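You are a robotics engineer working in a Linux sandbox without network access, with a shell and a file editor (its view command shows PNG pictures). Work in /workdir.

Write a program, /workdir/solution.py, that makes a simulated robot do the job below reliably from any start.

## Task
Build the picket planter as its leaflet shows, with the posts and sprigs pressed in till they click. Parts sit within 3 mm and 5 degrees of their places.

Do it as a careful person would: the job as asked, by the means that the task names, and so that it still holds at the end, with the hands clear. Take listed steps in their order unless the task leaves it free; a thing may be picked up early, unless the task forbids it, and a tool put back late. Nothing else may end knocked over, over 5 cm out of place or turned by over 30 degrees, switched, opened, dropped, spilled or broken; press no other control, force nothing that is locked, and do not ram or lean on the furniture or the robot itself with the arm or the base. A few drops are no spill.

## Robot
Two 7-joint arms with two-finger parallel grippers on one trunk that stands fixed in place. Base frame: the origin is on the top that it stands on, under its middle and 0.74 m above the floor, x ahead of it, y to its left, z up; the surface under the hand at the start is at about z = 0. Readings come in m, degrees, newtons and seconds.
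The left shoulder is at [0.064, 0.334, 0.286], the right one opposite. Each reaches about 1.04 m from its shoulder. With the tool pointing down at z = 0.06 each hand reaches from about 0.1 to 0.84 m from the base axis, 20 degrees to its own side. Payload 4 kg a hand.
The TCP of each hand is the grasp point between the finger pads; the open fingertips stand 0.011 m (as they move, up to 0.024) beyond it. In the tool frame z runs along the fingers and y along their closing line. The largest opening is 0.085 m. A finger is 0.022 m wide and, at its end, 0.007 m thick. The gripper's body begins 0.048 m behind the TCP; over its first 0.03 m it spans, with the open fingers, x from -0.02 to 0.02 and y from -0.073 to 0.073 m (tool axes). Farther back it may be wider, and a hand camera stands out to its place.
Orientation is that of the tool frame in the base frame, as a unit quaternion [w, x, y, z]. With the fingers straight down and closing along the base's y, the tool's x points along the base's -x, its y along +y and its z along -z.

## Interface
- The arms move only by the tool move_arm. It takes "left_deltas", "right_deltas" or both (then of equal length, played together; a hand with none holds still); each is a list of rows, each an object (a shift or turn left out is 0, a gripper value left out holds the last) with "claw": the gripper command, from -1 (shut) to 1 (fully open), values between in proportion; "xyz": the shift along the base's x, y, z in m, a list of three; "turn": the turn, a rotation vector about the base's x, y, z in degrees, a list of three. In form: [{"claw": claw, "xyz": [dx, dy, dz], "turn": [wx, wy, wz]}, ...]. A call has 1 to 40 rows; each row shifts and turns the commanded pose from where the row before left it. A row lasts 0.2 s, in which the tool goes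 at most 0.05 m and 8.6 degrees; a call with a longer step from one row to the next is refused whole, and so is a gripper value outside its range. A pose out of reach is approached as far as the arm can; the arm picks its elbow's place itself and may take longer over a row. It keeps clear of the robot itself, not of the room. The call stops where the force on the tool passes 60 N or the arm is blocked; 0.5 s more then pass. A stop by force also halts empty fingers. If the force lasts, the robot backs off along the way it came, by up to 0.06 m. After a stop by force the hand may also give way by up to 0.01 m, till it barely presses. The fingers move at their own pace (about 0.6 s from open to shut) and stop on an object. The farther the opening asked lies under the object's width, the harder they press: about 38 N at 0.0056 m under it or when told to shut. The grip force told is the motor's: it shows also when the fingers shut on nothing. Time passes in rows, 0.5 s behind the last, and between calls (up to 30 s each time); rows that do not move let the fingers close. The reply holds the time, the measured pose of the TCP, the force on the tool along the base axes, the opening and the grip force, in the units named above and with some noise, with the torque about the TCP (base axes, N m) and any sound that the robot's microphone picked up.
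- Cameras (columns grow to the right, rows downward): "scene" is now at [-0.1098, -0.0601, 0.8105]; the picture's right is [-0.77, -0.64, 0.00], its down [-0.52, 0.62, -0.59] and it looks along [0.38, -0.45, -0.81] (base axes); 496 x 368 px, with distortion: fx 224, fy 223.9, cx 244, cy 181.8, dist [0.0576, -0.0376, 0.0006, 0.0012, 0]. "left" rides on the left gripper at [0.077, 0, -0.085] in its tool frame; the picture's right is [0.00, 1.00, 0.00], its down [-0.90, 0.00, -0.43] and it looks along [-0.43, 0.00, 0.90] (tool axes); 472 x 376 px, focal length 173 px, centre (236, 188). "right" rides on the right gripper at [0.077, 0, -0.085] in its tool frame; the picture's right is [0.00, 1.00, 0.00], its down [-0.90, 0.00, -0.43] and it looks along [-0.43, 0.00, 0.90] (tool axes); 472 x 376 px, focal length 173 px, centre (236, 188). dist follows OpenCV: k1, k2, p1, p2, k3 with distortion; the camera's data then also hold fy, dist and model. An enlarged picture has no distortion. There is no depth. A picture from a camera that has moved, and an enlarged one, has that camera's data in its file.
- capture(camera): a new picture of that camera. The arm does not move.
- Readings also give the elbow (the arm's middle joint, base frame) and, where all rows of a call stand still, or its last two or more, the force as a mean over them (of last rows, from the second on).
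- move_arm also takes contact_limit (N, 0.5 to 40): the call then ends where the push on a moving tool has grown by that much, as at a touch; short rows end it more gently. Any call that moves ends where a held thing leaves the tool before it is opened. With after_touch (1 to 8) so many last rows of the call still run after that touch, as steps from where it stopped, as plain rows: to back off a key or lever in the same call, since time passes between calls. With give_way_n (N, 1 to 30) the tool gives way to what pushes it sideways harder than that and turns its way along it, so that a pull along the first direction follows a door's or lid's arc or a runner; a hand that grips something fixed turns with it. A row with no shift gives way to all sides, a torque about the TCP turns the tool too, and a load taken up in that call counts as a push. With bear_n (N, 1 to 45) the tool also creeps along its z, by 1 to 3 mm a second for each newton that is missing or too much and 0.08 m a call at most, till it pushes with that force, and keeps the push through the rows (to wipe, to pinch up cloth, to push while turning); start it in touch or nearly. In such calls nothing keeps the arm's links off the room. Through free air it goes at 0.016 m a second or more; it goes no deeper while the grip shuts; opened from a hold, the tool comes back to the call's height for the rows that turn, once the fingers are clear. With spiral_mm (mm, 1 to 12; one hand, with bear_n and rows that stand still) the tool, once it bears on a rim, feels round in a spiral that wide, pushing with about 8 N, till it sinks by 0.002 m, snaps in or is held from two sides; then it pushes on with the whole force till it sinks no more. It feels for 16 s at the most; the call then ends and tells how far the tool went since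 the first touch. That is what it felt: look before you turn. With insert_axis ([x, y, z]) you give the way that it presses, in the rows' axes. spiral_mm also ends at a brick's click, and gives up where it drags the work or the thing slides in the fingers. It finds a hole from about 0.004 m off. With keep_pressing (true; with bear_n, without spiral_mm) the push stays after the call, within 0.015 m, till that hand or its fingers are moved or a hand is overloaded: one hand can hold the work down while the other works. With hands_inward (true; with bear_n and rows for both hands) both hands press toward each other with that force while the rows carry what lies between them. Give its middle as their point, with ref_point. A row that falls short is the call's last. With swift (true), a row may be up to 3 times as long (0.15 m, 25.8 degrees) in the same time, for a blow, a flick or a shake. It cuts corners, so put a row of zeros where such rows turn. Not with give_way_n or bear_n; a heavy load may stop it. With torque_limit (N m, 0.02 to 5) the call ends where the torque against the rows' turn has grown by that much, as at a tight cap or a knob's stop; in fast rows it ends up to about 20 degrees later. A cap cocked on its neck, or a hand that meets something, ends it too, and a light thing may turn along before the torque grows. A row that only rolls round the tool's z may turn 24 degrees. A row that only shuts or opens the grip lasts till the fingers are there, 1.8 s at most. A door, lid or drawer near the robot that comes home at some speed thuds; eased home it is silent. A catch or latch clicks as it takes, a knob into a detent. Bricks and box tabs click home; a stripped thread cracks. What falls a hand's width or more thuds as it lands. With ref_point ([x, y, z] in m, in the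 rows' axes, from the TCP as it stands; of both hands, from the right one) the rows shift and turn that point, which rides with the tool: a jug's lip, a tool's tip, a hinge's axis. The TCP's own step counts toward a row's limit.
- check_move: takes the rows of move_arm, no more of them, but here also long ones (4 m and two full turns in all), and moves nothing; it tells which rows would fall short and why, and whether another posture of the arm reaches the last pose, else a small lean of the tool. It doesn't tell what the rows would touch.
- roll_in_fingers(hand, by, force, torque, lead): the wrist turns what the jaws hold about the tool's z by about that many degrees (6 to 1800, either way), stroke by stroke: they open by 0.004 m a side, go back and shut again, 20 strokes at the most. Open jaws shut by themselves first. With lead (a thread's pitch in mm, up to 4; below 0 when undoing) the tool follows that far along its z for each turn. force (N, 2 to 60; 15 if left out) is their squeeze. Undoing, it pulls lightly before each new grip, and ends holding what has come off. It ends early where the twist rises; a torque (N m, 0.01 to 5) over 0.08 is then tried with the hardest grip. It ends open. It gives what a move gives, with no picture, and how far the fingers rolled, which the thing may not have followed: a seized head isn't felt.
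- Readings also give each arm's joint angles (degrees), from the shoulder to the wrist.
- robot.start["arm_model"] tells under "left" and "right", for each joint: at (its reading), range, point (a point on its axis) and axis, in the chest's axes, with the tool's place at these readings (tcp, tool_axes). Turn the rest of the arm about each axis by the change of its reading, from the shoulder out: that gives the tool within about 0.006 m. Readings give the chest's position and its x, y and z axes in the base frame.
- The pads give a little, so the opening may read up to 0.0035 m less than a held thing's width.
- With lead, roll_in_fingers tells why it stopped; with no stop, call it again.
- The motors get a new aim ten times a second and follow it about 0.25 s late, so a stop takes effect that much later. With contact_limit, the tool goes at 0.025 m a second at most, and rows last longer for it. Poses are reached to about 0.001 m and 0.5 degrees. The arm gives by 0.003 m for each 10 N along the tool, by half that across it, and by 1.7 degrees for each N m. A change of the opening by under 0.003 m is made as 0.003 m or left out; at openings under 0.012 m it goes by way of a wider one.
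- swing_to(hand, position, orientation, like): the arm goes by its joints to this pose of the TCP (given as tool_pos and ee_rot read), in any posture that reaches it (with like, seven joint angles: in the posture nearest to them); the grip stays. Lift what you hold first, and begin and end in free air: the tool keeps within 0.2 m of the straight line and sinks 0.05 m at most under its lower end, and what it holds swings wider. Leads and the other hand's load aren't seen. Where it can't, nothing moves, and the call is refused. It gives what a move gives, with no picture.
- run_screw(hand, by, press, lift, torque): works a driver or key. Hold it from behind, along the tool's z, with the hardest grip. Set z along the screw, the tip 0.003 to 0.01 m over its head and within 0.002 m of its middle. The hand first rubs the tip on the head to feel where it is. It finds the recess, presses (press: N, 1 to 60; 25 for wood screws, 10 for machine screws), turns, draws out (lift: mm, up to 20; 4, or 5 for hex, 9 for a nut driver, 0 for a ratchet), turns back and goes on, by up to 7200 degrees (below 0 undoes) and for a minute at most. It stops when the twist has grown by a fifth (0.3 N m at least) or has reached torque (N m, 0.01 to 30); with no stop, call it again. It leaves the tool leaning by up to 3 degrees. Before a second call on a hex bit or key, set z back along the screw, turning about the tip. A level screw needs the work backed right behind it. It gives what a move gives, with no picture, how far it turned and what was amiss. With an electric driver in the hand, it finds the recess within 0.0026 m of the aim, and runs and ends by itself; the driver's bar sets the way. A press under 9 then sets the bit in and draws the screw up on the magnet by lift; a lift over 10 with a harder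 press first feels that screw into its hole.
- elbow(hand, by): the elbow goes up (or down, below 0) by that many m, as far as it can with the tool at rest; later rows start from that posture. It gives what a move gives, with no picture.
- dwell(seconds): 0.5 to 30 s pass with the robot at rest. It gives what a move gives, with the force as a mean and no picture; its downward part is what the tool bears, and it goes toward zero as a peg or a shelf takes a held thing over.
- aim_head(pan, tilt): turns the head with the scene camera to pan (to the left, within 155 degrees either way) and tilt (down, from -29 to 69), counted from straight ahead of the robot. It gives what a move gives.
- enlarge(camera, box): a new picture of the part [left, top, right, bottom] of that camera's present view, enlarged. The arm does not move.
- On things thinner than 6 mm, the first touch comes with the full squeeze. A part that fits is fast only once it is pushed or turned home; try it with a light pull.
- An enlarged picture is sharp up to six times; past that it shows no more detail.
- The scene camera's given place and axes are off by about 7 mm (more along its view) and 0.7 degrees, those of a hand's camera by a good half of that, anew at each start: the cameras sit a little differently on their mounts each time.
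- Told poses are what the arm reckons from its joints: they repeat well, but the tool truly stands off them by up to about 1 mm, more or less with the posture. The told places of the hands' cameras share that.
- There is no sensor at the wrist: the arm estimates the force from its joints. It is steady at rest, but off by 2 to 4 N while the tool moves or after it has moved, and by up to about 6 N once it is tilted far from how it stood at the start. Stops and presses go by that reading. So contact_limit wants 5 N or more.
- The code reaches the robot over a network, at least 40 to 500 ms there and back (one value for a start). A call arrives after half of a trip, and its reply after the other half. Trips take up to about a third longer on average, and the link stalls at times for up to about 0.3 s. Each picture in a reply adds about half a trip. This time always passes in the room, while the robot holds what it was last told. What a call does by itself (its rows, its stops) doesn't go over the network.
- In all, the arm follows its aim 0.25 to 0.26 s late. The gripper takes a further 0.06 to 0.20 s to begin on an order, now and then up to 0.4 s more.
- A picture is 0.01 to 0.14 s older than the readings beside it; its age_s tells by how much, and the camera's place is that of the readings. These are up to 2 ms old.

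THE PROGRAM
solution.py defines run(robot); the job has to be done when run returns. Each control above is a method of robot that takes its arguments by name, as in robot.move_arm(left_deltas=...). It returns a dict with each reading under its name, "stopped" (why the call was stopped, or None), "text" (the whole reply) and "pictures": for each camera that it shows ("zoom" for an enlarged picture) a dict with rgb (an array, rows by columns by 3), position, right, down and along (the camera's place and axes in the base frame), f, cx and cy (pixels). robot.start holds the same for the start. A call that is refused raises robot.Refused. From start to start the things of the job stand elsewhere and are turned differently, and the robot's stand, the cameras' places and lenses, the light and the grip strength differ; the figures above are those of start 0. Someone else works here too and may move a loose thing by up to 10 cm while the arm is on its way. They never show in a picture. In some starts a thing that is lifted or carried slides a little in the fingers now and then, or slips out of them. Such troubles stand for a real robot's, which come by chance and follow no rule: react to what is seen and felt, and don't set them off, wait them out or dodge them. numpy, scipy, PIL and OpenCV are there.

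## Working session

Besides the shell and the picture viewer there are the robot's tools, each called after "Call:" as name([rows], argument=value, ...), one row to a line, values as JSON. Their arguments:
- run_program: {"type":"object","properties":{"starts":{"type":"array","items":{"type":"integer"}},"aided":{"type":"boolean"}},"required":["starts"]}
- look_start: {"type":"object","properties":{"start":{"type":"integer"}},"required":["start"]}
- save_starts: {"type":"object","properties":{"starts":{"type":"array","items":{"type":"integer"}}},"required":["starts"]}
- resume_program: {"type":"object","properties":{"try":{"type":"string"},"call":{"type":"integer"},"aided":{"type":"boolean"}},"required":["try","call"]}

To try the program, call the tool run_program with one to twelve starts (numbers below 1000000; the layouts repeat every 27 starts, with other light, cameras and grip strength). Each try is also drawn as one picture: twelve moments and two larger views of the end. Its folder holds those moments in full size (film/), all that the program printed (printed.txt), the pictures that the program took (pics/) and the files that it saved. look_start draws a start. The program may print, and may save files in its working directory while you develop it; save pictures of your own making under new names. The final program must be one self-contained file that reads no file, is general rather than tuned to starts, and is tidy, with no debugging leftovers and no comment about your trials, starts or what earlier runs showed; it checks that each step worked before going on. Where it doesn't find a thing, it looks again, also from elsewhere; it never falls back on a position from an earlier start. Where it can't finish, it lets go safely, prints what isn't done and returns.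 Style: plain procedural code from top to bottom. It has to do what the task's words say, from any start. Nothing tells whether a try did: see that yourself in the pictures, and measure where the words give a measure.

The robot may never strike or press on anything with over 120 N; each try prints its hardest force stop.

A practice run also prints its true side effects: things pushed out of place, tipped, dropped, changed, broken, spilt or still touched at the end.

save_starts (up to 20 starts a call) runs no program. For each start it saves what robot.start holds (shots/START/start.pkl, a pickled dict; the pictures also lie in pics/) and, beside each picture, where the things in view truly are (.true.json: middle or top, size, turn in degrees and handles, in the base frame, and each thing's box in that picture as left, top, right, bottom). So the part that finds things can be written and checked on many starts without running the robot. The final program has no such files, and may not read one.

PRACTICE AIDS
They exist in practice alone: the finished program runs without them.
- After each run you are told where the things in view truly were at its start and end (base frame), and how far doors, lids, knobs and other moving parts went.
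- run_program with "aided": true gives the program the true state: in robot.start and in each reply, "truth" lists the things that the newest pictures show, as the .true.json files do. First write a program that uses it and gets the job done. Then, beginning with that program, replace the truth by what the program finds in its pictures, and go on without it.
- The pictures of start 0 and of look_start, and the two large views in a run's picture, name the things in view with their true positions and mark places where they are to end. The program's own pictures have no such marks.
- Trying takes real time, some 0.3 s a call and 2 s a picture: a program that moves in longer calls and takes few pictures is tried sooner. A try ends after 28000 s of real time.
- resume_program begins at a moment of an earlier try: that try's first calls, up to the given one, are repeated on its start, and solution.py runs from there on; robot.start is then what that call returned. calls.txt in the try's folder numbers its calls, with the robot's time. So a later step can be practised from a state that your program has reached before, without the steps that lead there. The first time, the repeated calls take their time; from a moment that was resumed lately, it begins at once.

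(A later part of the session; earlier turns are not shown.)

View /workdir/v/a.png

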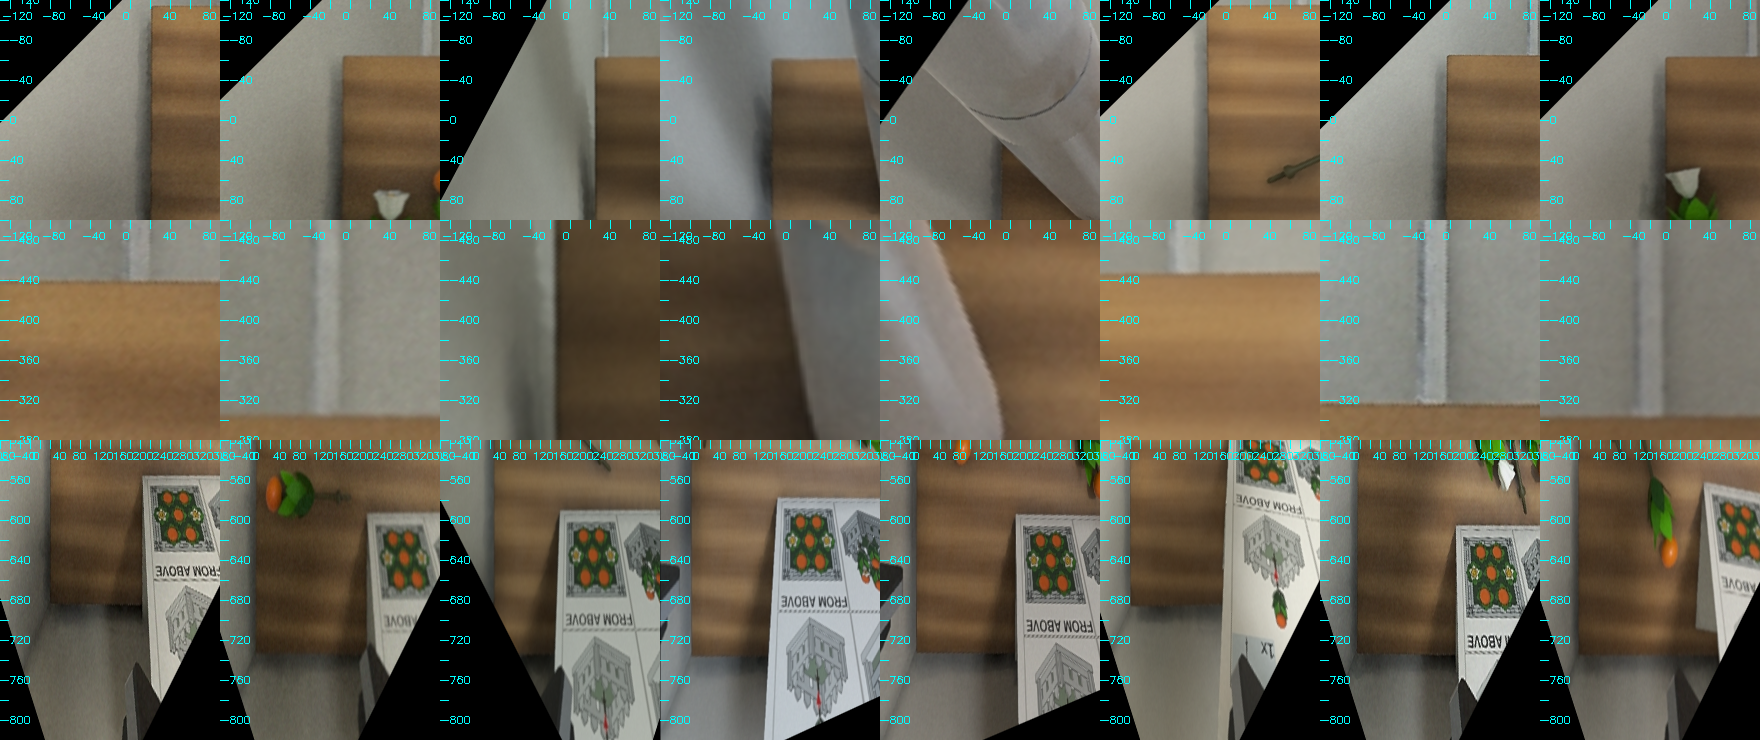

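```bash
cd /workdir && ls -la . parts exp && wc -l parts/*.py && cat build.sh && cat parts/00_head.py parts/10_kin.py parts/20_clear.py
```

```text
.:
total 276
drwxr-xr-x 10 agent agent  4096 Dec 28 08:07 .
drwxr-xr-x 22 root  root   4096 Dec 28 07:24 ..
drwxr-xr-x  2 agent agent  4096 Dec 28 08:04 __pycache__
-rwxr-xr-x  1 agent agent   201 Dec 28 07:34 build.sh
drwxr-xr-x  2 agent agent  4096 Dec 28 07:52 exp
-rw-r--r--  1 agent agent  1546 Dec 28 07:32 fk0.py
-rw-r--r--  1 agent agent   677 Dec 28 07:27 lay.py
-rw-r--r--  1 agent agent 77013 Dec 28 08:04 lib.py
-rw-r--r--  1 agent agent   417 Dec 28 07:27 mont.py
-rw-r--r--  1 agent agent  1053 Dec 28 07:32 ortho0.py
drwxr-xr-x  2 agent agent  4096 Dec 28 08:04 parts
drwxr-xr-x  2 agent agent  4096 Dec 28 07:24 pics
drwxr-xr-x 25 agent agent  4096 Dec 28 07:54 runs
-rw-r--r--  1 agent agent  3845 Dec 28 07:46 shapes_p.py
-rw-r--r--  1 agent agent   657 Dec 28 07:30 sheet.py
drwxr-xr-x 29 agent agent  4096 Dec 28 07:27 shots
-rw-r--r--  1 agent agent 77013 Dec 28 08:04 solution.py
drwxr-xr-x  3 agent agent  4096 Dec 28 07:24 start0
-rw-r--r--  1 agent agent  1006 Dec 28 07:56 t_base.py
-rw-r--r--  1 agent agent  2016 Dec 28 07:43 t_cal.py
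-rw-r--r--  1 agent agent   885 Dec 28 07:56 t_col.py
-rw-r--r--  1 agent agent  1421 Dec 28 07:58 t_dim.py
-rw-r--r--  1 agent agent  1147 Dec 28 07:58 t_dim2.py
-rw-r--r--  1 agent agent   659 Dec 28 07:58 t_dim3.py
-rw-r--r--  1 agent agent  1577 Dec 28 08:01 t_find.py
-rw-r--r--  1 agent agent  1124 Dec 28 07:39 t_grip.py
-rw-r--r--  1 agent agent   362 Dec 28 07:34 t_kin.py
-rw-r--r--  1 agent agent  1353 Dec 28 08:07 t_none.py
-rw-r--r--  1 agent agent  1554 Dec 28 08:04 t_plan.py
-rw-r--r--  1 agent agent  1138 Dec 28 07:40 t_room.py
-rw-r--r--  1 agent agent  1669 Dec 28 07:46 t_shape.py
-rw-r--r--  1 agent agent  1465 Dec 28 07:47 t_sprig.py
drwxr-xr-x  2 agent agent  4096 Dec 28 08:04 v

exp:
total 40
drwxr-xr-x  2 agent agent 4096 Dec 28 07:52 .
drwxr-xr-x 10 agent agent 4096 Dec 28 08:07 ..
-rw-r--r--  1 agent agent 1283 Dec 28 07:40 base.py
-rw-r--r--  1 agent agent 2814 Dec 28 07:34 e1.py
-rw-r--r--  1 agent agent 1689 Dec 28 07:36 e2.py
-rw-r--r--  1 agent agent  991 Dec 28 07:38 e3.py
-rw-r--r--  1 agent agent 1197 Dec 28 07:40 e4.py
-rw-r--r--  1 agent agent 1379 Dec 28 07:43 e5.py
-rw-r--r--  1 agent agent 1631 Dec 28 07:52 e6.py
-rw-r--r--  1 agent agent  420 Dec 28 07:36 patch.py

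parts:
total 108
drwxr-xr-x  2 agent agent  4096 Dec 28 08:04 .
drwxr-xr-x 10 agent agent  4096 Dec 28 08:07 ..
-rw-r--r--  1 agent agent  2006 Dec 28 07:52 00_head.py
-rw-r--r--  1 agent agent  4528 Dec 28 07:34 10_kin.py
-rw-r--r--  1 agent agent  9595 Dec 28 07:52 20_clear.py
-rw-r--r--  1 agent agent  4226 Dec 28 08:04 30_move.py
-rw-r--r--  1 agent agent  8728 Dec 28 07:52 40_cam.py
-rw-r--r--  1 agent agent  3726 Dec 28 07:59 42_colour.py
-rw-r--r--  1 agent agent 11497 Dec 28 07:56 44_fit.py
-rw-r--r--  1 agent agent  8331 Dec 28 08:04 46_shapes.py
-rw-r--r--  1 agent agent  2316 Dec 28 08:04 50_room.py
-rw-r--r--  1 agent agent 10882 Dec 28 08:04 52_find.py
-rw-r--r--  1 agent agent 11178 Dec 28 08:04 60_plan.py
   78 parts/00_head.py
   83 parts/10_kin.py
  204 parts/20_clear.py
  106 parts/30_move.py
  170 parts/40_cam.py
   84 parts/42_colour.py
  206 parts/44_fit.py
  135 parts/46_shapes.py
   49 parts/50_room.py
  211 parts/52_find.py
  211 parts/60_plan.py
 1537 total
#!/bin/bash
# usage: build.sh [experiment file]
cd /workdir
cat parts/*.py > lib.py
if [ -n "$1" ]; then cat lib.py "$@" > solution.py; else cp lib.py solution.py; fi
python3 -m py_compile solution.py
"""Builds the picket planter: four posts, four fence panels, then seven sprigs."""
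import itertools

import cv2
import numpy as np
from scipy import ndimage
from scipy.optimize import least_squares
from scipy.spatial import ConvexHull
from scipy.spatial.distance import cdist
from scipy.spatial.transform import Rotation

HANDS = ("left", "right")
OTHER = {"left": "right", "right": "left"}
X, Y, Z = np.eye(3)
DOWN = np.diag([-1.0, 1.0, -1.0])


class Trouble(Exception):
    """A step did not work; the message says what was seen or felt."""


# ---------------------------------------------------------------- poses (4 x 4 matrices)

def unit(v):
    v = np.asarray(v, float)
    return v / np.maximum(np.linalg.norm(v, axis=-1, keepdims=True), 1e-12)


def pose(place=(0, 0, 0), rot=np.eye(3)):
    out = np.eye(4)
    out[:3, :3], out[:3, 3] = rot, place
    return out


def turn(axis, degrees):
    return Rotation.from_rotvec(np.multiply(axis, degrees), degrees=True).as_matrix()


def turned(axis, degrees):
    return pose(rot=turn(axis, degrees))


def inverse(frame):
    return pose(-frame[:3, :3].T @ frame[:3, 3], frame[:3, :3].T)


def carry(frame, points):
    return np.asarray(points, float) @ frame[:3, :3].T + frame[:3, 3]


def shifted(frame, by):
    return pose(frame[:3, 3] + by, frame[:3, :3])


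def nudged(frame, step):
    """The frame, shifted (m) and turned (rad) about its own axes."""
    return frame @ pose(step[:3], Rotation.from_rotvec(step[3:]).as_matrix())


def rotation_between(rot_from, rot_to):
    return Rotation.from_matrix(rot_to @ rot_from.T).as_rotvec(degrees=True)


def axes_along(z, x_hint):
    z = unit(z)
    if np.linalg.norm(np.cross(z, x_hint)) < 1e-3:
        x_hint = np.roll(x_hint, 1)
    y = unit(np.cross(z, x_hint))
    return np.column_stack([np.cross(y, z), y, z])


def heading(vector):
    return np.degrees(np.arctan2(vector[1], vector[0]))


def angle_between(a, b):
    return np.degrees(np.arccos(np.clip(unit(a) @ unit(b), -1, 1)))


# ---------------------------------------------------------------- arm kinematics

def read_arm(model, chest):
    """The arm's model, brought to the posture with all joints at zero."""
    arm = {"points": np.array(model["point"]) + chest, "axes": unit(model["axis"]),
           "tool": pose(np.array(model["tcp"]) + chest, Rotation.from_matrix(np.array(model["tool_axes"]).T).as_matrix()),
           "low": np.array(model["range"])[:, 0], "high": np.array(model["range"])[:, 1]}
    tool, points, axes = forward(arm, -np.array([model["at"]]))
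    arm.update(tool=tool[0], points=points[0], axes=axes[0])
    return arm


def forward(arm, joints):
    """Tool poses, joint points and joint axes for rows of joint angles."""
    angles = np.radians(joints)
    count = len(angles)
    rot, shift = np.tile(np.eye(3), (count, 1, 1)), np.zeros((count, 3))
    points, axes = np.empty((count, 7, 3)), np.empty((count, 7, 3))
    sine, versine = np.sin(angles), 1 - np.cos(angles)
    for j, (point, (x, y, z)) in enumerate(zip(arm["points"], arm["axes"])):
        points[:, j], axes[:, j] = rot @ point + shift, rot @ arm["axes"][j]
        cross = np.array([[0, -z, y], [z, 0, -x], [-y, x, 0]])
        rot = rot @ (np.eye(3) + sine[:, j, None, None] * cross + versine[:, j, None, None] * (cross @ cross))
        shift = points[:, j] - rot @ point
    tool = np.tile(np.eye(4), (count, 1, 1))
    tool[:, :3, :3], tool[:, :3, 3] = rot @ arm["tool"][:3, :3], rot @ arm["tool"][:3, 3] + shift
    return tool, points, axes


def settle(arm, joints, targets, rounds=4):
    """The nearest joint angles that give the target poses, and which rows got there."""
    joints = np.array(joints, float)
    for k in range(rounds + 1):
        tool, points, axes = forward(arm, joints)
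        twist = 0.5 * np.cross(tool[:, :3, :3], targets[..., :3, :3], axisa=-2, axisb=-2).sum(-2)
        error = np.hstack([targets[..., :3, 3] - tool[:, :3, 3], 0.3 * twist])
        if k == rounds:
            return joints, np.linalg.norm(error, axis=1) < 4e-4
        slopes = np.concatenate([np.cross(axes, tool[:, None, :3, 3] - points), 0.3 * axes], axis=2)
        weights = np.linalg.solve(slopes.transpose(0, 2, 1) @ slopes + 1e-5 * np.eye(6), error[..., None])
        joints += np.clip(np.degrees(slopes @ weights)[..., 0], -15, 15)


def spin_matrices(axis, angles):
    return Rotation.from_rotvec(np.outer(angles, axis)).as_matrix()


def postures(arm, target, swivels=24):
    """Joint angles that reach a pose: the elbow all round its circle, with both shoulder and wrist flips."""
    points = arm["points"]
    shoulder = np.array([points[0, 0], points[0, 1], points[1, 2]])
    upper, fore = points[3, 2] - points[1, 2], points[5, 2] - points[3, 2]
    span = target[:3, 3] - (arm["tool"][2, 3] - points[5, 2]) * target[:3, 2] - shoulder
    length = np.linalg.norm(span)
    if not upper - fore + 0.1 < length < upper + fore - 0.001:
        return np.empty((0, 7))
    along = (upper ** 2 - fore ** 2 + length ** 2) / (2 * length)
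    frame = axes_along(span, Z)
    around = np.arange(swivels) * 2 * np.pi / swivels
    ring = np.sqrt(upper ** 2 - along ** 2) * np.column_stack([np.cos(around), np.sin(around)])
    elbow = np.column_stack([ring, np.full(swivels, along)]) @ frame.T
    q1, q2 = np.arctan2(elbow[:, 1], elbow[:, 0]), np.arccos(np.clip(elbow[:, 2] / upper, -1, 1))
    rot = spin_matrices(Z, q1) @ spin_matrices(Y, q2)
    forearm = np.einsum("nji,nj->ni", rot, span - elbow)
    q3, q4 = np.arctan2(forearm[:, 1], forearm[:, 0]), np.arccos(np.clip(forearm[:, 2] / fore, -1, 1))
    rot = rot @ spin_matrices(Z, q3) @ spin_matrices(Y, q4)
    wrist = rot.transpose(0, 2, 1) @ target[:3, :3] @ arm["tool"][:3, :3].T
    q5, q6 = np.arctan2(wrist[:, 1, 2], wrist[:, 0, 2]), np.arccos(np.clip(wrist[:, 2, 2], -1, 1))
    q7 = np.arctan2(wrist[:, 2, 1], -wrist[:, 2, 0])
    joints = np.degrees(np.column_stack([q1, q2, q3, q4, q5, q6, q7]))
    joints = np.vstack([joints, joints * [1, 1, 1, 1, 1, -1, 1] + [0, 0, 0, 0, 180, 0, 180]])
    joints = np.vstack([joints, joints * [1, -1, 1, 1, 1, 1, 1] + [180, 0, 180, 0, 0, 0, 0]])
    joints = (joints * np.sign(arm["axes"].sum(1)) + 180) % 360 - 180
    joints = joints[joint_room(arm, joints) > 0]
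    joints, reached = settle(arm, joints, target)
    return joints[reached & (joint_room(arm, joints) > 0)]


def joint_room(arm, joints):
    """Degrees left to the nearest joint limit."""
    return np.minimum(joints - arm["low"], arm["high"] - joints).min(-1)


# ---------------------------------------------------------------- keeping clear
# A solid is (frame, half sizes, radius): a box with rounded edges. The robot is a set of balls (x, y, z, radius).

LINK_BALLS = [(1, 3, share, 0.06) for share in (0.22, 0.38, 0.54, 0.7, 0.85)] + [(3, 5, 0, 0.072)] \
    + [(3, 5, share, 0.054) for share in (0.2, 0.4, 0.6, 0.8)] + [(3, 5, 1, 0.062)]
UPPER_ARM = 5
WRIST_BALLS = np.array([[0, 0, -0.255, 0.052], [0, 0, -0.21, 0.044], [0, 0, -0.17, 0.043], [0, 0, -0.135, 0.043],
                        [0, 0, -0.1, 0.043], [0.055, 0.025, -0.153, 0.028], [0.055, -0.025, -0.153, 0.028],
                        [0.077, 0, -0.098, 0.024], [-0.04, 0, -0.103, 0.032]])
JOINT_LEVERS = np.array([0.7, 0.8, 0.45, 0.6, 0.3, 0.4, 0.1])
FULL_OPENING = 0.085


def box(frame, half, radius=0.0):
    return frame, np.array(half, float), radius


def slab(low, high):
    return box(pose(np.add(low, high) / 2), np.subtract(high, low) / 2)


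def rod(start, end, radius):
    span = np.subtract(end, start)
    return box(pose(np.add(start, end) / 2, axes_along(span + 1e-9, X)), (0, 0, np.linalg.norm(span) / 2), radius)


def placed_solids(frame, solids):
    return [(frame @ own, half, radius) for own, half, radius in solids]


def gaps(balls, solids, horizon=0.05):
    """Distance from each ball to the nearest solid, up to the horizon; below zero where they overlap."""
    flat = balls.reshape(-1, 4)
    nearest = np.full(len(flat), horizon)
    if len(solids) and len(flat):
        frames, halves, radii = (np.array(values) for values in zip(*solids))
        reach = np.linalg.norm(halves, axis=1) + radii + horizon
        i, k = np.nonzero(cdist(flat[:, :3], frames[:, :3, 3]) < reach + flat[:, 3:])
        beyond = np.abs(np.einsum("ni,nij->nj", flat[i, :3] - frames[k, :3, 3], frames[k, :3, :3])) - halves[k]
        outside = np.maximum(beyond, 0)
        inside = np.minimum(np.maximum(np.maximum(beyond[:, 0], beyond[:, 1]), beyond[:, 2]), 0)
        np.minimum.at(nearest, i, np.sqrt(np.einsum("ni,ni->n", outside, outside)) + inside - radii[k] - flat[i, 3])
    return nearest.reshape(balls.shape[:-1])


def ball_row(start, end, radius, count):
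    return np.column_stack([np.linspace(start, end, count), np.full(count, radius)])


def fingertip(opening):
    """How far the fingertips stand beyond the TCP."""
    return 0.0245 - 0.0135 * (opening / FULL_OPENING) ** 2.3


def finger_balls(opening):
    """The fingers and their linkage, in the tool frame."""
    half, tip = opening / 2, fingertip(opening)
    balls = [(x, half + 0.0035, tip - 0.0035, 0.0036) for x in (-0.0076, 0, 0.0076)]
    balls += [(x, half + 0.0065, tip - z, 0.0068) for x in (-0.0046, 0.0046) for z in (0.012, 0.02, 0.028, 0.036)]
    pivot, palm = np.array([half + 0.008, tip - 0.043]), np.array([0.013, -0.075])
    balls += [(x, *(pivot + share * (palm - pivot)), 0.008) for x in (-0.011, 0, 0.011) for share in (0, 0.2, 0.4)]
    joint, knuckle = np.array([half + 0.026, tip - 0.051]), np.array([0.056 + 0.2 * half, -0.066 - 0.5 * half])
    balls += [(x, *(joint + share * (knuckle - joint)), 0.009) for x in (-0.006, 0.006) for share in (0, 0.33, 0.67, 1)]
    balls += [(0, 0.015, -0.068, 0.023)]
    return np.vstack([balls, np.multiply(balls, [1, -1, 1, 1])])


def rough_finger_balls(opening):
    half = opening / 2
    return np.array([(0, side * y, z, r) for side in (-1, 1) for y, z, r in
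                     ((half + 0.004, 0.006, 0.02), (half + 0.016, -0.025, 0.026), (0.042, -0.065, 0.032))])


def place_balls(frames, balls):
    """Balls given in a frame, for one frame or a stack of them."""
    places = balls[:, :3] @ np.swapaxes(frames[..., :3, :3], -1, -2) + frames[..., None, :3, 3]
    return np.concatenate([places, np.broadcast_to(balls[:, 3:], places.shape[:-1] + (1,))], -1)


def arm_balls(arm, joints, tool_balls):
    tool, points, _ = forward(arm, joints)
    links = np.stack([np.column_stack([points[:, a] + share * (points[:, b] - points[:, a]), np.full(len(tool), r)])
                      for a, b, share, r in LINK_BALLS], 1)
    return np.concatenate([links, place_balls(tool, np.vstack([WRIST_BALLS, tool_balls]))], 1)


def column(arm):
    x, y, z = arm["points"][0, 0], arm["points"][0, 1], arm["points"][1, 2]
    return [rod((x, y, 0), (x, y, z - 0.07), 0.05), rod((x, y, z - 0.03), (x, y, z), 0.068)]


def arm_gaps(arm, joints, tool_balls, solids):
    """For each posture, the arm's least distance to the solids and to itself."""
    balls = arm_balls(arm, joints, tool_balls)
    upper, hand = balls[:, :UPPER_ARM - 1], balls[:, len(LINK_BALLS):]
    own = np.linalg.norm(upper[:, :, None, :3] - hand[:, None, :, :3], axis=-1) - upper[:, :, None, 3] - hand[:, None, :, 3]
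    return np.min([gaps(balls, solids).min(1), gaps(balls[:, UPPER_ARM:], column(arm)).min(1), own.min((1, 2))], 0)


def arm_solids(arm, joints, tool_balls):
    """An arm at rest, as an obstacle."""
    balls = arm_balls(arm, np.array([joints]), tool_balls)[0]
    links = [rod(balls[0, :3], balls[UPPER_ARM, :3], 0.06), rod(balls[UPPER_ARM, :3], balls[len(LINK_BALLS) - 1, :3], 0.054)]
    rest = np.vstack([balls[UPPER_ARM], balls[len(LINK_BALLS) - 1:]])
    return column(arm) + links + [box(pose(b[:3]), (0, 0, 0), b[3]) for b in rest]


def joint_line(start, end, spacing=0.025):
    count = int(np.radians(np.abs(end - start)) @ JOINT_LEVERS / spacing) + 2
    return np.linspace(start, end, count)


def find_way(arm, start, goal, tool_balls, solids, rng, wanted=0.025):
    """Postures that lead from start to goal in clear, straight joint moves; None if no way is found."""
    ends = np.array([start, goal])
    end_gaps = np.minimum(arm_gaps(arm, ends, tool_balls, solids) - 0.003, wanted)

    def passable(joints):
        away = np.radians(np.abs(joints[:, None] - ends)) @ JOINT_LEVERS
        return arm_gaps(arm, joints, tool_balls, solids) >= np.minimum(end_gaps + 0.06 * away, wanted).min(1)

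    def free(a, b):
        line = joint_line(a, b)
        return passable(line[2::5]).all() and passable(line).all() if len(line) > 12 else passable(line).all()

    def reach_out(tree, target):
        nodes = np.array([node for node, _ in tree])
        near = int(np.argmin(np.abs(nodes - target) @ JOINT_LEVERS))
        line = joint_line(nodes[near], target)[:70]
        blocked = np.flatnonzero(~passable(line))
        last = len(line) - 1 if len(blocked) == 0 else blocked[0] - 2
        if last < 1:
            return False
        tree.append((line[last], near))
        return np.allclose(line[last], target)

    def branch(tree):
        way, index = [], len(tree) - 1
        while index is not None:
            way.append(tree[index][0])
            index = tree[index][1]
        return way

    if free(start, goal):
        return [goal]
    trees = [[(start, None)], [(goal, None)]]
    for attempt in range(700):
        grown, other = trees[attempt % 2], trees[1 - attempt % 2]
        spread = 12 + 0.15 * attempt
        target = start + rng.uniform(0, 1, 7) * (goal - start) + rng.normal(0, spread, 7)
        size = len(grown)
        reach_out(grown, np.clip(target, arm["low"] + 8, arm["high"] - 8))
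        if len(grown) == size:
            continue
        while True:
            size = len(other)
            if reach_out(other, grown[-1][0]):
                return shorten(branch(trees[0])[::-1] + branch(trees[1])[1:], free, rng)[1:]
            if len(other) == size:
                break
    return None


def shorten(way, free, rng):
    for _ in range(12):
        if len(way) > 2:
            k = int(rng.integers(1, len(way) - 1))
            middle = (way[k - 1] + way[k + 1]) / 2
            if free(way[k - 1], way[k + 1]):
                del way[k]
            elif free(way[k - 1], (way[k] + middle) / 2) and free((way[k] + middle) / 2, way[k + 1]):
                way[k] = (way[k] + middle) / 2
    return way


def tool_line(start, end, spacing=0.02, degrees=5):
    """Tool poses on the straight way from start to end, without the start."""
    shift, spin = end[:3, 3] - start[:3, 3], rotation_between(start[:3, :3], end[:3, :3])
    count = max(1, int(np.ceil(np.linalg.norm(shift) / spacing)), int(np.ceil(np.linalg.norm(spin) / degrees)))
    return [pose(start[:3, 3] + shift * k / count, turn(spin, k / count) @ start[:3, :3]) for k in range(1, count + 1)]


def rate_postures(arm, poses, solids, tool_balls=np.empty((0, 4))):
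    """Postures at the first pose from which the tool can go straight through the others, best first.

    Gives the postures and their merits: 1 where there is ample room to joint limits and obstacles all the way."""
    joints = postures(arm, poses[0])
    first, merit = joints, np.ones(len(joints))
    for target in [poses[0]] + [p for a, b in zip(poses, poses[1:]) for p in tool_line(a, b, 0.045, 12)]:
        if len(joints) == 0:
            break
        before = joints
        joints, reached = settle(arm, joints, target, 3)
        bent = np.minimum((joints[:, 3] - 10) / 15, (arm["high"][3] - joints[:, 3] - 1) / 6)
        limits = np.minimum(joints - arm["low"], arm["high"] - joints)[:, [0, 1, 2, 4, 5, 6]].min(1)
        merit = np.min([merit, bent, (limits - 3) / 12, arm_gaps(arm, joints, tool_balls, solids) / 0.03], 0)
        keep = reached & (merit > 0) & (np.abs(joints - before).max(1) < 30)
        first, joints, merit = first[keep], joints[keep], merit[keep]
    elbows = forward(arm, first)[1][:, 3, 2]
    merit = merit - 0.6 * (0.71 - elbows)
    order = np.argsort(-merit)
    return first[order], merit[order]
```

```bash
cd /workdir && cat parts/30_move.py parts/40_cam.py parts/42_colour.py
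```

```text
# ---------------------------------------------------------------- moving

def command(job, control, **arguments):
    """Calls one of the robot's controls and keeps its readings."""
    reply = getattr(job["robot"], control)(**arguments)
    job["readings"].update({key: value for key, value in reply.items() if key.startswith(HANDS)})
    return reply


def tool_pose(job, hand):
    w, x, y, z = job["readings"][hand + "_ee_rot"]
    return pose(job["readings"][hand + "_tool_pos"], Rotation.from_quat([x, y, z, w]).as_matrix())


def joint_angles(job, hand):
    return np.array(job["readings"][hand + "_joint angles"], float)


def opening(job, hand):
    return job["readings"][hand + "_opening"]


def carried_balls(job, hand):
    """The fingers and what they hold, roughly, in the tool frame."""
    balls = rough_finger_balls(opening(job, hand))
    held = job["held"][hand]
    return balls if held is None else np.vstack([balls, place_balls(held["grip"], MODELS[held["kind"]]["balls"])])


def other_arm(job, hand):
    other = OTHER[hand]
    return arm_solids(job["arms"][other], joint_angles(job, other), carried_balls(job, other))


def swing_once(job, hand, joints):
    target = forward(job["arms"][hand], joints[None])[0][0]
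    x, y, z, w = Rotation.from_matrix(target[:3, :3]).as_quat().tolist()
    reply = command(job, "swing_to", hand=hand, position=target[:3, 3].tolist(), orientation=[w, x, y, z], like=joints.tolist())
    job["aim"][hand] = tool_pose(job, hand) if reply["stopped"] else target
    if reply["stopped"]:
        raise Trouble(f"the {hand} arm was stopped on its way: {reply['stopped']}")


def swing_pieces(arm, start, end):
    """Splits a joint move so that the tool stays near the straight line in each piece."""
    places = forward(arm, np.linspace(start, end, 11))[0][:, :3, 3]
    stray = np.linalg.norm(places - np.linspace(places[0], places[-1], 11), axis=1).max()
    if stray < 0.12 and places[:, 2].min() > min(places[0, 2], places[-1, 2]) - 0.03:
        return [end]
    middle = (start + end) / 2
    return swing_pieces(arm, start, middle) + swing_pieces(arm, middle, end)


def swing(job, hand, goals):
    """Takes the arm, on a clear way, to the first of these postures that it can get to."""
    arm, solids = job["arms"][hand], obstacles(job) + other_arm(job, hand)
    for goal in goals:
        way = find_way(arm, joint_angles(job, hand), goal, carried_balls(job, hand), solids, job["rng"])
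        if way is None:
            continue
        try:
            for corner in way:
                for joints in swing_pieces(arm, joint_angles(job, hand), corner):
                    swing_once(job, hand, joints)
            return
        except job["robot"].Refused:
            continue
    raise Trouble(f"the {hand} arm found no clear way")


def ranked_postures(job, hand, poses, solids=None):
    """Postures for going through the poses, the best and nearest first."""
    if solids is None:
        solids = obstacles(job) + other_arm(job, hand)
    joints, merit = rate_postures(job["arms"][hand], poses, solids)
    order = np.argsort(np.abs(joints - joint_angles(job, hand)).sum(1) / 1500 - merit)
    return joints[order], merit[order]


def go_to(job, hand, poses, solids=None):
    """Swings to the first pose, in a posture that suits the poses after it."""
    joints, _ = ranked_postures(job, hand, poses, solids)
    swing(job, hand, joints[:5])


def glide(job, hand, target, step=0.03, claw=None, **options):
    """Moves the tool straight to a pose."""
    start = job["aim"][hand]
    count = min(40, len(tool_line(start, target, step, 6)))
    row = {"xyz": ((target[:3, 3] - start[:3, 3]) / count).tolist(),
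           "turn": (rotation_between(start[:3, :3], target[:3, :3]) / count).tolist()}
    if claw is not None:
        row["claw"] = claw
    reply = command(job, "move_arm", **{hand + "_deltas": [row] * count}, **options)
    job["aim"][hand] = tool_pose(job, hand) if reply["stopped"] else target
    return reply


def claw_for(width):
    return float(np.clip(2 * width / FULL_OPENING - 1, -1, 1))


def set_fingers(job, hand, width):
    return command(job, "move_arm", **{hand + "_deltas": [{"claw": claw_for(width)}]})


# ---------------------------------------------------------------- cameras
# A view is a picture with its camera: "frame" (x right, y down, z along; in the base frame), f, cx, cy and rgb.

PICTURE = np.array([472, 376])
HAND_F = 172.7
CAMERA_MOUNT = pose((0.077, 0, -0.085), turn(Y, -25.5) @ np.column_stack([Y, -X, Z]))


def camera_frame(job, hand, tool):
    return tool @ CAMERA_MOUNT @ job["mount_error"][hand]


def make_view(job, camera, picture):
    rot = Rotation.from_matrix(np.column_stack([picture["right"], picture["down"], picture["along"]])).as_matrix()
    told = pose(picture["position"], rot)
    rgb, f, cx, cy = picture["rgb"], picture["f"], picture["cx"], picture["cy"]
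    if "dist" in picture:
        lens, plain = (np.array([[f, 0, cx], [0, fy, cy], [0, 0, 1]]) for fy in (picture["fy"], f))
        rgb = cv2.undistort(rgb, lens, np.array(picture["dist"]), None, plain)
    view = {"camera": camera, "told": told, "frame": told @ job["mount_error"][camera], "rgb": rgb, "f": f, "cx": cx, "cy": cy}
    view["free_range"] = free_range(view, robot_balls(job))
    return view


def robot_balls(job):
    """The whole robot, for what it hides."""
    balls = [ball_row((0, 0, 0.06), (-0.14, 0, 0.78), 0.026, 30), ball_row((-0.06, 0, 0.035), (0.065, 0, 0.035), 0.04, 6)]
    for hand, arm in job["arms"].items():
        foot = arm["points"][0] * [1, 1, 0]
        balls += [ball_row(foot, foot + arm["points"][1, 2] * Z, 0.05, 12),
                  arm_balls(arm, joint_angles(job, hand)[None], finger_balls(opening(job, hand)) + [0, 0, 0, 0.001])[0]]
    return np.vstack(balls)


def free_range(view, balls):
    """For every fourth pixel, how far the camera sees before one of the balls is in the way."""
    height, width = view["rgb"].shape[:2]
    rays = sight(view, np.dstack(np.meshgrid(np.arange(0, width, 4), np.arange(0, height, 4))) + 1.5)
    centres = balls[:, :3] - view["frame"][:3, 3]
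    along = rays @ centres.T
    chord = balls[:, 3] ** 2 - (centres ** 2).sum(1) + along ** 2
    entry = along - np.sqrt(np.maximum(chord, 0))
    return np.where((chord > 0) & (entry > 0.012), entry, 9).min(-1).astype(np.float32)


def project(view, points):
    local = (np.asarray(points) - view["frame"][:3, 3]) @ view["frame"][:3, :3]
    return view["f"] * local[..., :2] / np.maximum(local[..., 2:], 1e-3) + [view["cx"], view["cy"]]


def sight(view, pixels):
    """Unit directions from the camera through the pixels."""
    flat = (np.asarray(pixels, float) - [view["cx"], view["cy"]]) / view["f"]
    return unit(np.concatenate([flat, np.ones(flat.shape[:-1] + (1,))], -1) @ view["frame"][:3, :3].T)


def in_picture(view, pixels, border=3):
    height, width = view["rgb"].shape[:2]
    return (np.abs(pixels[..., 0] - width / 2) < width / 2 - border - 1) & (np.abs(pixels[..., 1] - height / 2) < height / 2 - border - 1)


def lookup(view, points):
    """The rows and columns of the points in a view, and which of them are in the picture and not behind the robot."""
    pixels = project(view, points)
    inside = in_picture(view, pixels, 1)
    columns, rows = np.moveaxis(np.where(inside[..., None], pixels + 0.5, 0).astype(int), -1, 0)
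    away = points - view["frame"][:3, 3]
    return rows, columns, inside & (np.einsum("...i,...i", away, away) < view["free_range"][rows // 4, columns // 4] ** 2)


def at_height(view, pixels, height):
    rays, eye = sight(view, pixels), view["frame"][:3, 3]
    return eye + rays * ((height - eye[2]) / np.minimum(rays[..., 2], -1e-3))[..., None]


def enlarged(job, camera, low, high):
    bounds = [int(v) for v in (*np.floor(low), *np.ceil(high))]
    return make_view(job, camera, command(job, "enlarge", camera=camera, box=bounds)["pictures"]["zoom"])


def close_up(job, hand, points, border=0.012):
    """An enlarged picture from a hand's camera that holds these points."""
    wide = {"frame": camera_frame(job, hand, tool_pose(job, hand)), "f": HAND_F, "cx": PICTURE[0] / 2, "cy": PICTURE[1] / 2}
    pixels = np.clip(project(wide, points), 0, PICTURE)
    pad = HAND_F * border / np.linalg.norm(np.mean(points, 0) - wide["frame"][:3, 3])
    size = PICTURE * np.clip(((np.ptp(pixels, axis=0) + 2 * pad) / PICTURE).max(), 1 / 6, 0.99)
    low = np.clip((pixels.min(0) + pixels.max(0) - size) / 2, 0, PICTURE - size)
    return enlarged(job, hand, low, low + size)


def sample(image, pixels, outside=0):
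    """Values of an image at (sub)pixel places."""
    flat = np.clip(np.asarray(pixels, np.float32).reshape(-1, 2), -9, 9999)
    grid = np.zeros((len(flat) // 1000 + 1, 1000, 2), np.float32)
    grid.reshape(-1, 2)[:len(flat)] = flat
    values = cv2.remap(image, grid, None, cv2.INTER_LINEAR, borderValue=(outside,) * 4)
    return values.reshape(-1, *image.shape[2:])[:len(flat)].reshape(*np.shape(pixels)[:-1], *image.shape[2:])


def tints(rgb, blur=0.8):
    """Red over green, green over blue (both as logarithms) and brightness."""
    red, green, blue = np.moveaxis(np.log(cv2.GaussianBlur(rgb.astype(np.float32), (0, 0), blur) + 6), -1, 0)
    return red - green, green - blue, (red + green + blue) / 3


def aiming_tool(job, hand, eye, target, top, row=-16):
    """The tool pose that puts the hand's camera at eye, with the target that many degrees from the picture's middle."""
    camera = pose(eye, axes_along(target - eye, top) @ np.column_stack([Y, -X, Z]) @ turn(X, row))
    return camera @ inverse(camera_frame(job, hand, np.eye(4)))


def in_plain_sight(eye, points, solids):
    """Whether no solid lies between the eye and each of the points."""
    points = np.atleast_2d(points)
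    path = eye + np.linspace(0.12, 0.93, 22)[:, None, None] * (points - eye)
    return gaps(np.concatenate([path, np.zeros(path.shape[:-1] + (1,))], -1), solids, 0.001).min(0) > 0


def outlooks(job, hand, points, distance, unlike=(), slant=0, toward=None):
    """Postures from which the hand's camera sees the points, best first.

    The view is wanted at about `slant` degrees from the vertical, or else from the direction `toward`,
    and well apart from the views in `unlike`."""
    arm, target = job["arms"][hand], np.mean(points, 0)
    blinds = other_arm(job, hand) + column(arm) + POLE
    solids = obstacles(job) + other_arm(job, hand)
    hand_balls = np.vstack([WRIST_BALLS, carried_balls(job, hand)])
    choices = []
    for tilt, around in [(0, 0)] + [(t, a + t) for t in (13, 26, 39, 52) for a in range(0, 360, 45 if t < 20 else 30)]:
        way = turn(Z, around) @ turn(Y, tilt) @ Z
        if any(angle_between(way, view["frame"][:3, 3] - target) < 22 for view in unlike):
            continue
        amiss = abs(tilt - slant) if toward is None else angle_between(way, toward)
        for stretch in (1, 1.25, 1.6):
            eye = target + stretch * distance * way
            hidden = 1 - in_plain_sight(eye, points, blinds).mean()
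            for top in range(0, 360, 45):
                choices.append((amiss / 45 + 0.8 * (stretch - 1) + 4 * hidden, eye, turn(Z, top) @ X))
    tools = np.array([aiming_tool(job, hand, eye, target, top) for _, eye, top in choices])
    costs = np.array([cost for cost, _, _ in choices])
    now = tool_pose(job, hand)
    costs += np.degrees(Rotation.from_matrix(tools[:, :3, :3] @ now[:3, :3].T).magnitude()) / 600
    for view in unlike:
        if view["camera"] == hand:
            costs += job["twist_wish"] * np.maximum(0, tools[:, :3, 1] @ view["frame"][:3, 0]) ** 2
    clear = gaps(place_balls(tools, hand_balls), solids + column(arm)).min(1) > 0.02
    found = []
    for k in np.flatnonzero(clear)[np.argsort(costs[clear])]:
        if len(found) >= 4 and costs[k] - 0.9 > sorted(cost for cost, _ in found)[0] or len(found) >= 25:
            break
        joints, merit = ranked_postures(job, hand, [tools[k]], solids)
        for q, worth in zip(joints[:2], merit):
            links = arm_solids(arm, q, np.empty((0, 4)))[2:4]
            hidden = 1 - in_plain_sight(choices[k][1], points, links).mean()
            found.append((costs[k] - worth + 4 * hidden + np.abs(q - joint_angles(job, hand)).sum() / 1500, q))
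    return sorted(found, key=lambda choice: choice[0])


def look_at(job, hand, points, distance, **wishes):
    """Brings a hand's camera to where it sees the points, and takes an enlarged picture of them."""
    swing(job, hand, [joints for _, joints in outlooks(job, hand, points, distance, **wishes)[:5]])
    return close_up(job, hand, points)


def patch(centre, radius, height=0.0):
    """Points that outline a round patch, for aiming a camera."""
    ring = [np.add(centre, radius * turn(Z, a) @ X) for a in range(0, 360, 45)]
    return np.array(ring + [np.add(centre, height * Z), np.subtract(centre, height * Z)])



# ---------------------------------------------------------------- finding things by colour
# Samples are rows of x, y, z (in a thing's own frame), colour and weight.

LEAF, FRUIT, WHITE, STEM, FOAM, WOOD, NO_STEM, HOLLOW = range(8)
WOOD_TINT = (0.23, 0.34)


def ramp(values, start, end):
    return np.clip((values - start) / (end - start), 0, 1)


def colour_masks(view):
    """For each colour, how much each pixel is like it. The table's wood tells the camera's colour cast."""
    if "colours" not in view:
        red, green, bright = tints(view["rgb"], 0.7)
        wood = is_wood(view["rgb"])
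        if wood.mean() > 0.1:
            red = red - np.clip(np.median(red[wood]) - WOOD_TINT[0], -0.1, 0.1)
            green = green - np.clip(np.median(green[wood]) - WOOD_TINT[1], -0.1, 0.1)
        stem = ramp(red, 0.13, 0.06) * ramp(red, -0.16, -0.1) * ramp(green, 0.1, 0.19)
        view["colours"] = np.float32([
            ramp(green - red, 0.6, 0.9) * ramp(red, -0.12, -0.22),
            ramp(red, 0.36, 0.48) * ramp(red + green, 0.9, 1.2),
            ramp(np.abs(red + 0.01), 0.12, 0.08) * ramp(np.abs(green), 0.22, 0.14) * ramp(bright, 3.7, 4.1),
            stem,
            ramp(red, -0.08, -0.13) * ramp(green, 0.03, 0.1) * ramp(green - red, 0.9, 0.65),
            ramp(red, 0.06, 0.13) * ramp(red, 0.48, 0.38) * ramp(green, 0.06, 0.16),
            1 - stem,
            ramp(cv2.GaussianBlur(bright, (0, 0), 7) - bright, 0.3, 0.7)])
    return view["colours"]


def colour_votes(views, points, colours):
    """How well the points show their colours, as a mean over the views that see them; 0.3 where none does."""
    total, count = 0.09, 0.3
    for view in views:
        rows, columns, seen = lookup(view, points)
        total, count = total + seen * colour_masks(view)[colours, rows, columns], count + seen
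    return total / count


def samples_of(colour, weight, points):
    return np.column_stack([points, np.full(len(points), colour), np.full(len(points), weight / len(points))])


def colour_scores(views, frames, samples):
    points = samples[:, :3] @ np.swapaxes(frames[..., :3, :3], -1, -2) + frames[..., None, :3, 3]
    return colour_votes(views, points, samples[:, 3].astype(int)) @ samples[:, 4] / samples[:, 4].sum()


def varied(basis, frame, steps):
    """The frame, moved by rows of shifts (m) and turns (rad) in the basis's axes."""
    moves = np.tile(np.eye(4), (len(steps), 1, 1))
    moves[:, :3, 3], moves[:, :3, :3] = steps[:, :3], Rotation.from_rotvec(steps[:, 3:]).as_matrix()
    return basis @ moves @ inverse(basis) @ frame


def in_steps(spread):
    """Three shifts (mm) and three turns (degrees) as metres and radians."""
    return np.maximum(np.multiply(spread, [1e-3] * 3 + [np.pi / 180] * 3), 1e-6)


def climb(score, frame, spread, pivot=(0, 0, 0), tries=250):
    """The frame with the best score near the given one, by ever finer random trials, and that score."""
    rng = np.random.default_rng(2)
    for shrink in (1, 0.7, 0.45, 0.3, 0.2, 0.12):
        steps = np.vstack([np.zeros(6), rng.uniform(-1, 1, (tries, 6)) * in_steps(spread) * shrink])
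        frames = varied(frame @ pose(pivot), frame, steps)
        scores = score(frames)
        frame = frames[scores.argmax()]
    return frame, scores.max()


def peaks(grid, values, least, apart, count):
    """The places of the highest values on a grid, at some distance from each other."""
    places, values = grid[values > least], values[values > least]
    found = []
    while len(values) and len(found) < count:
        found.append(places[values.argmax()])
        far = np.linalg.norm(places - found[-1], axis=1) > apart
        places, values = places[far], values[far]
    return found
```

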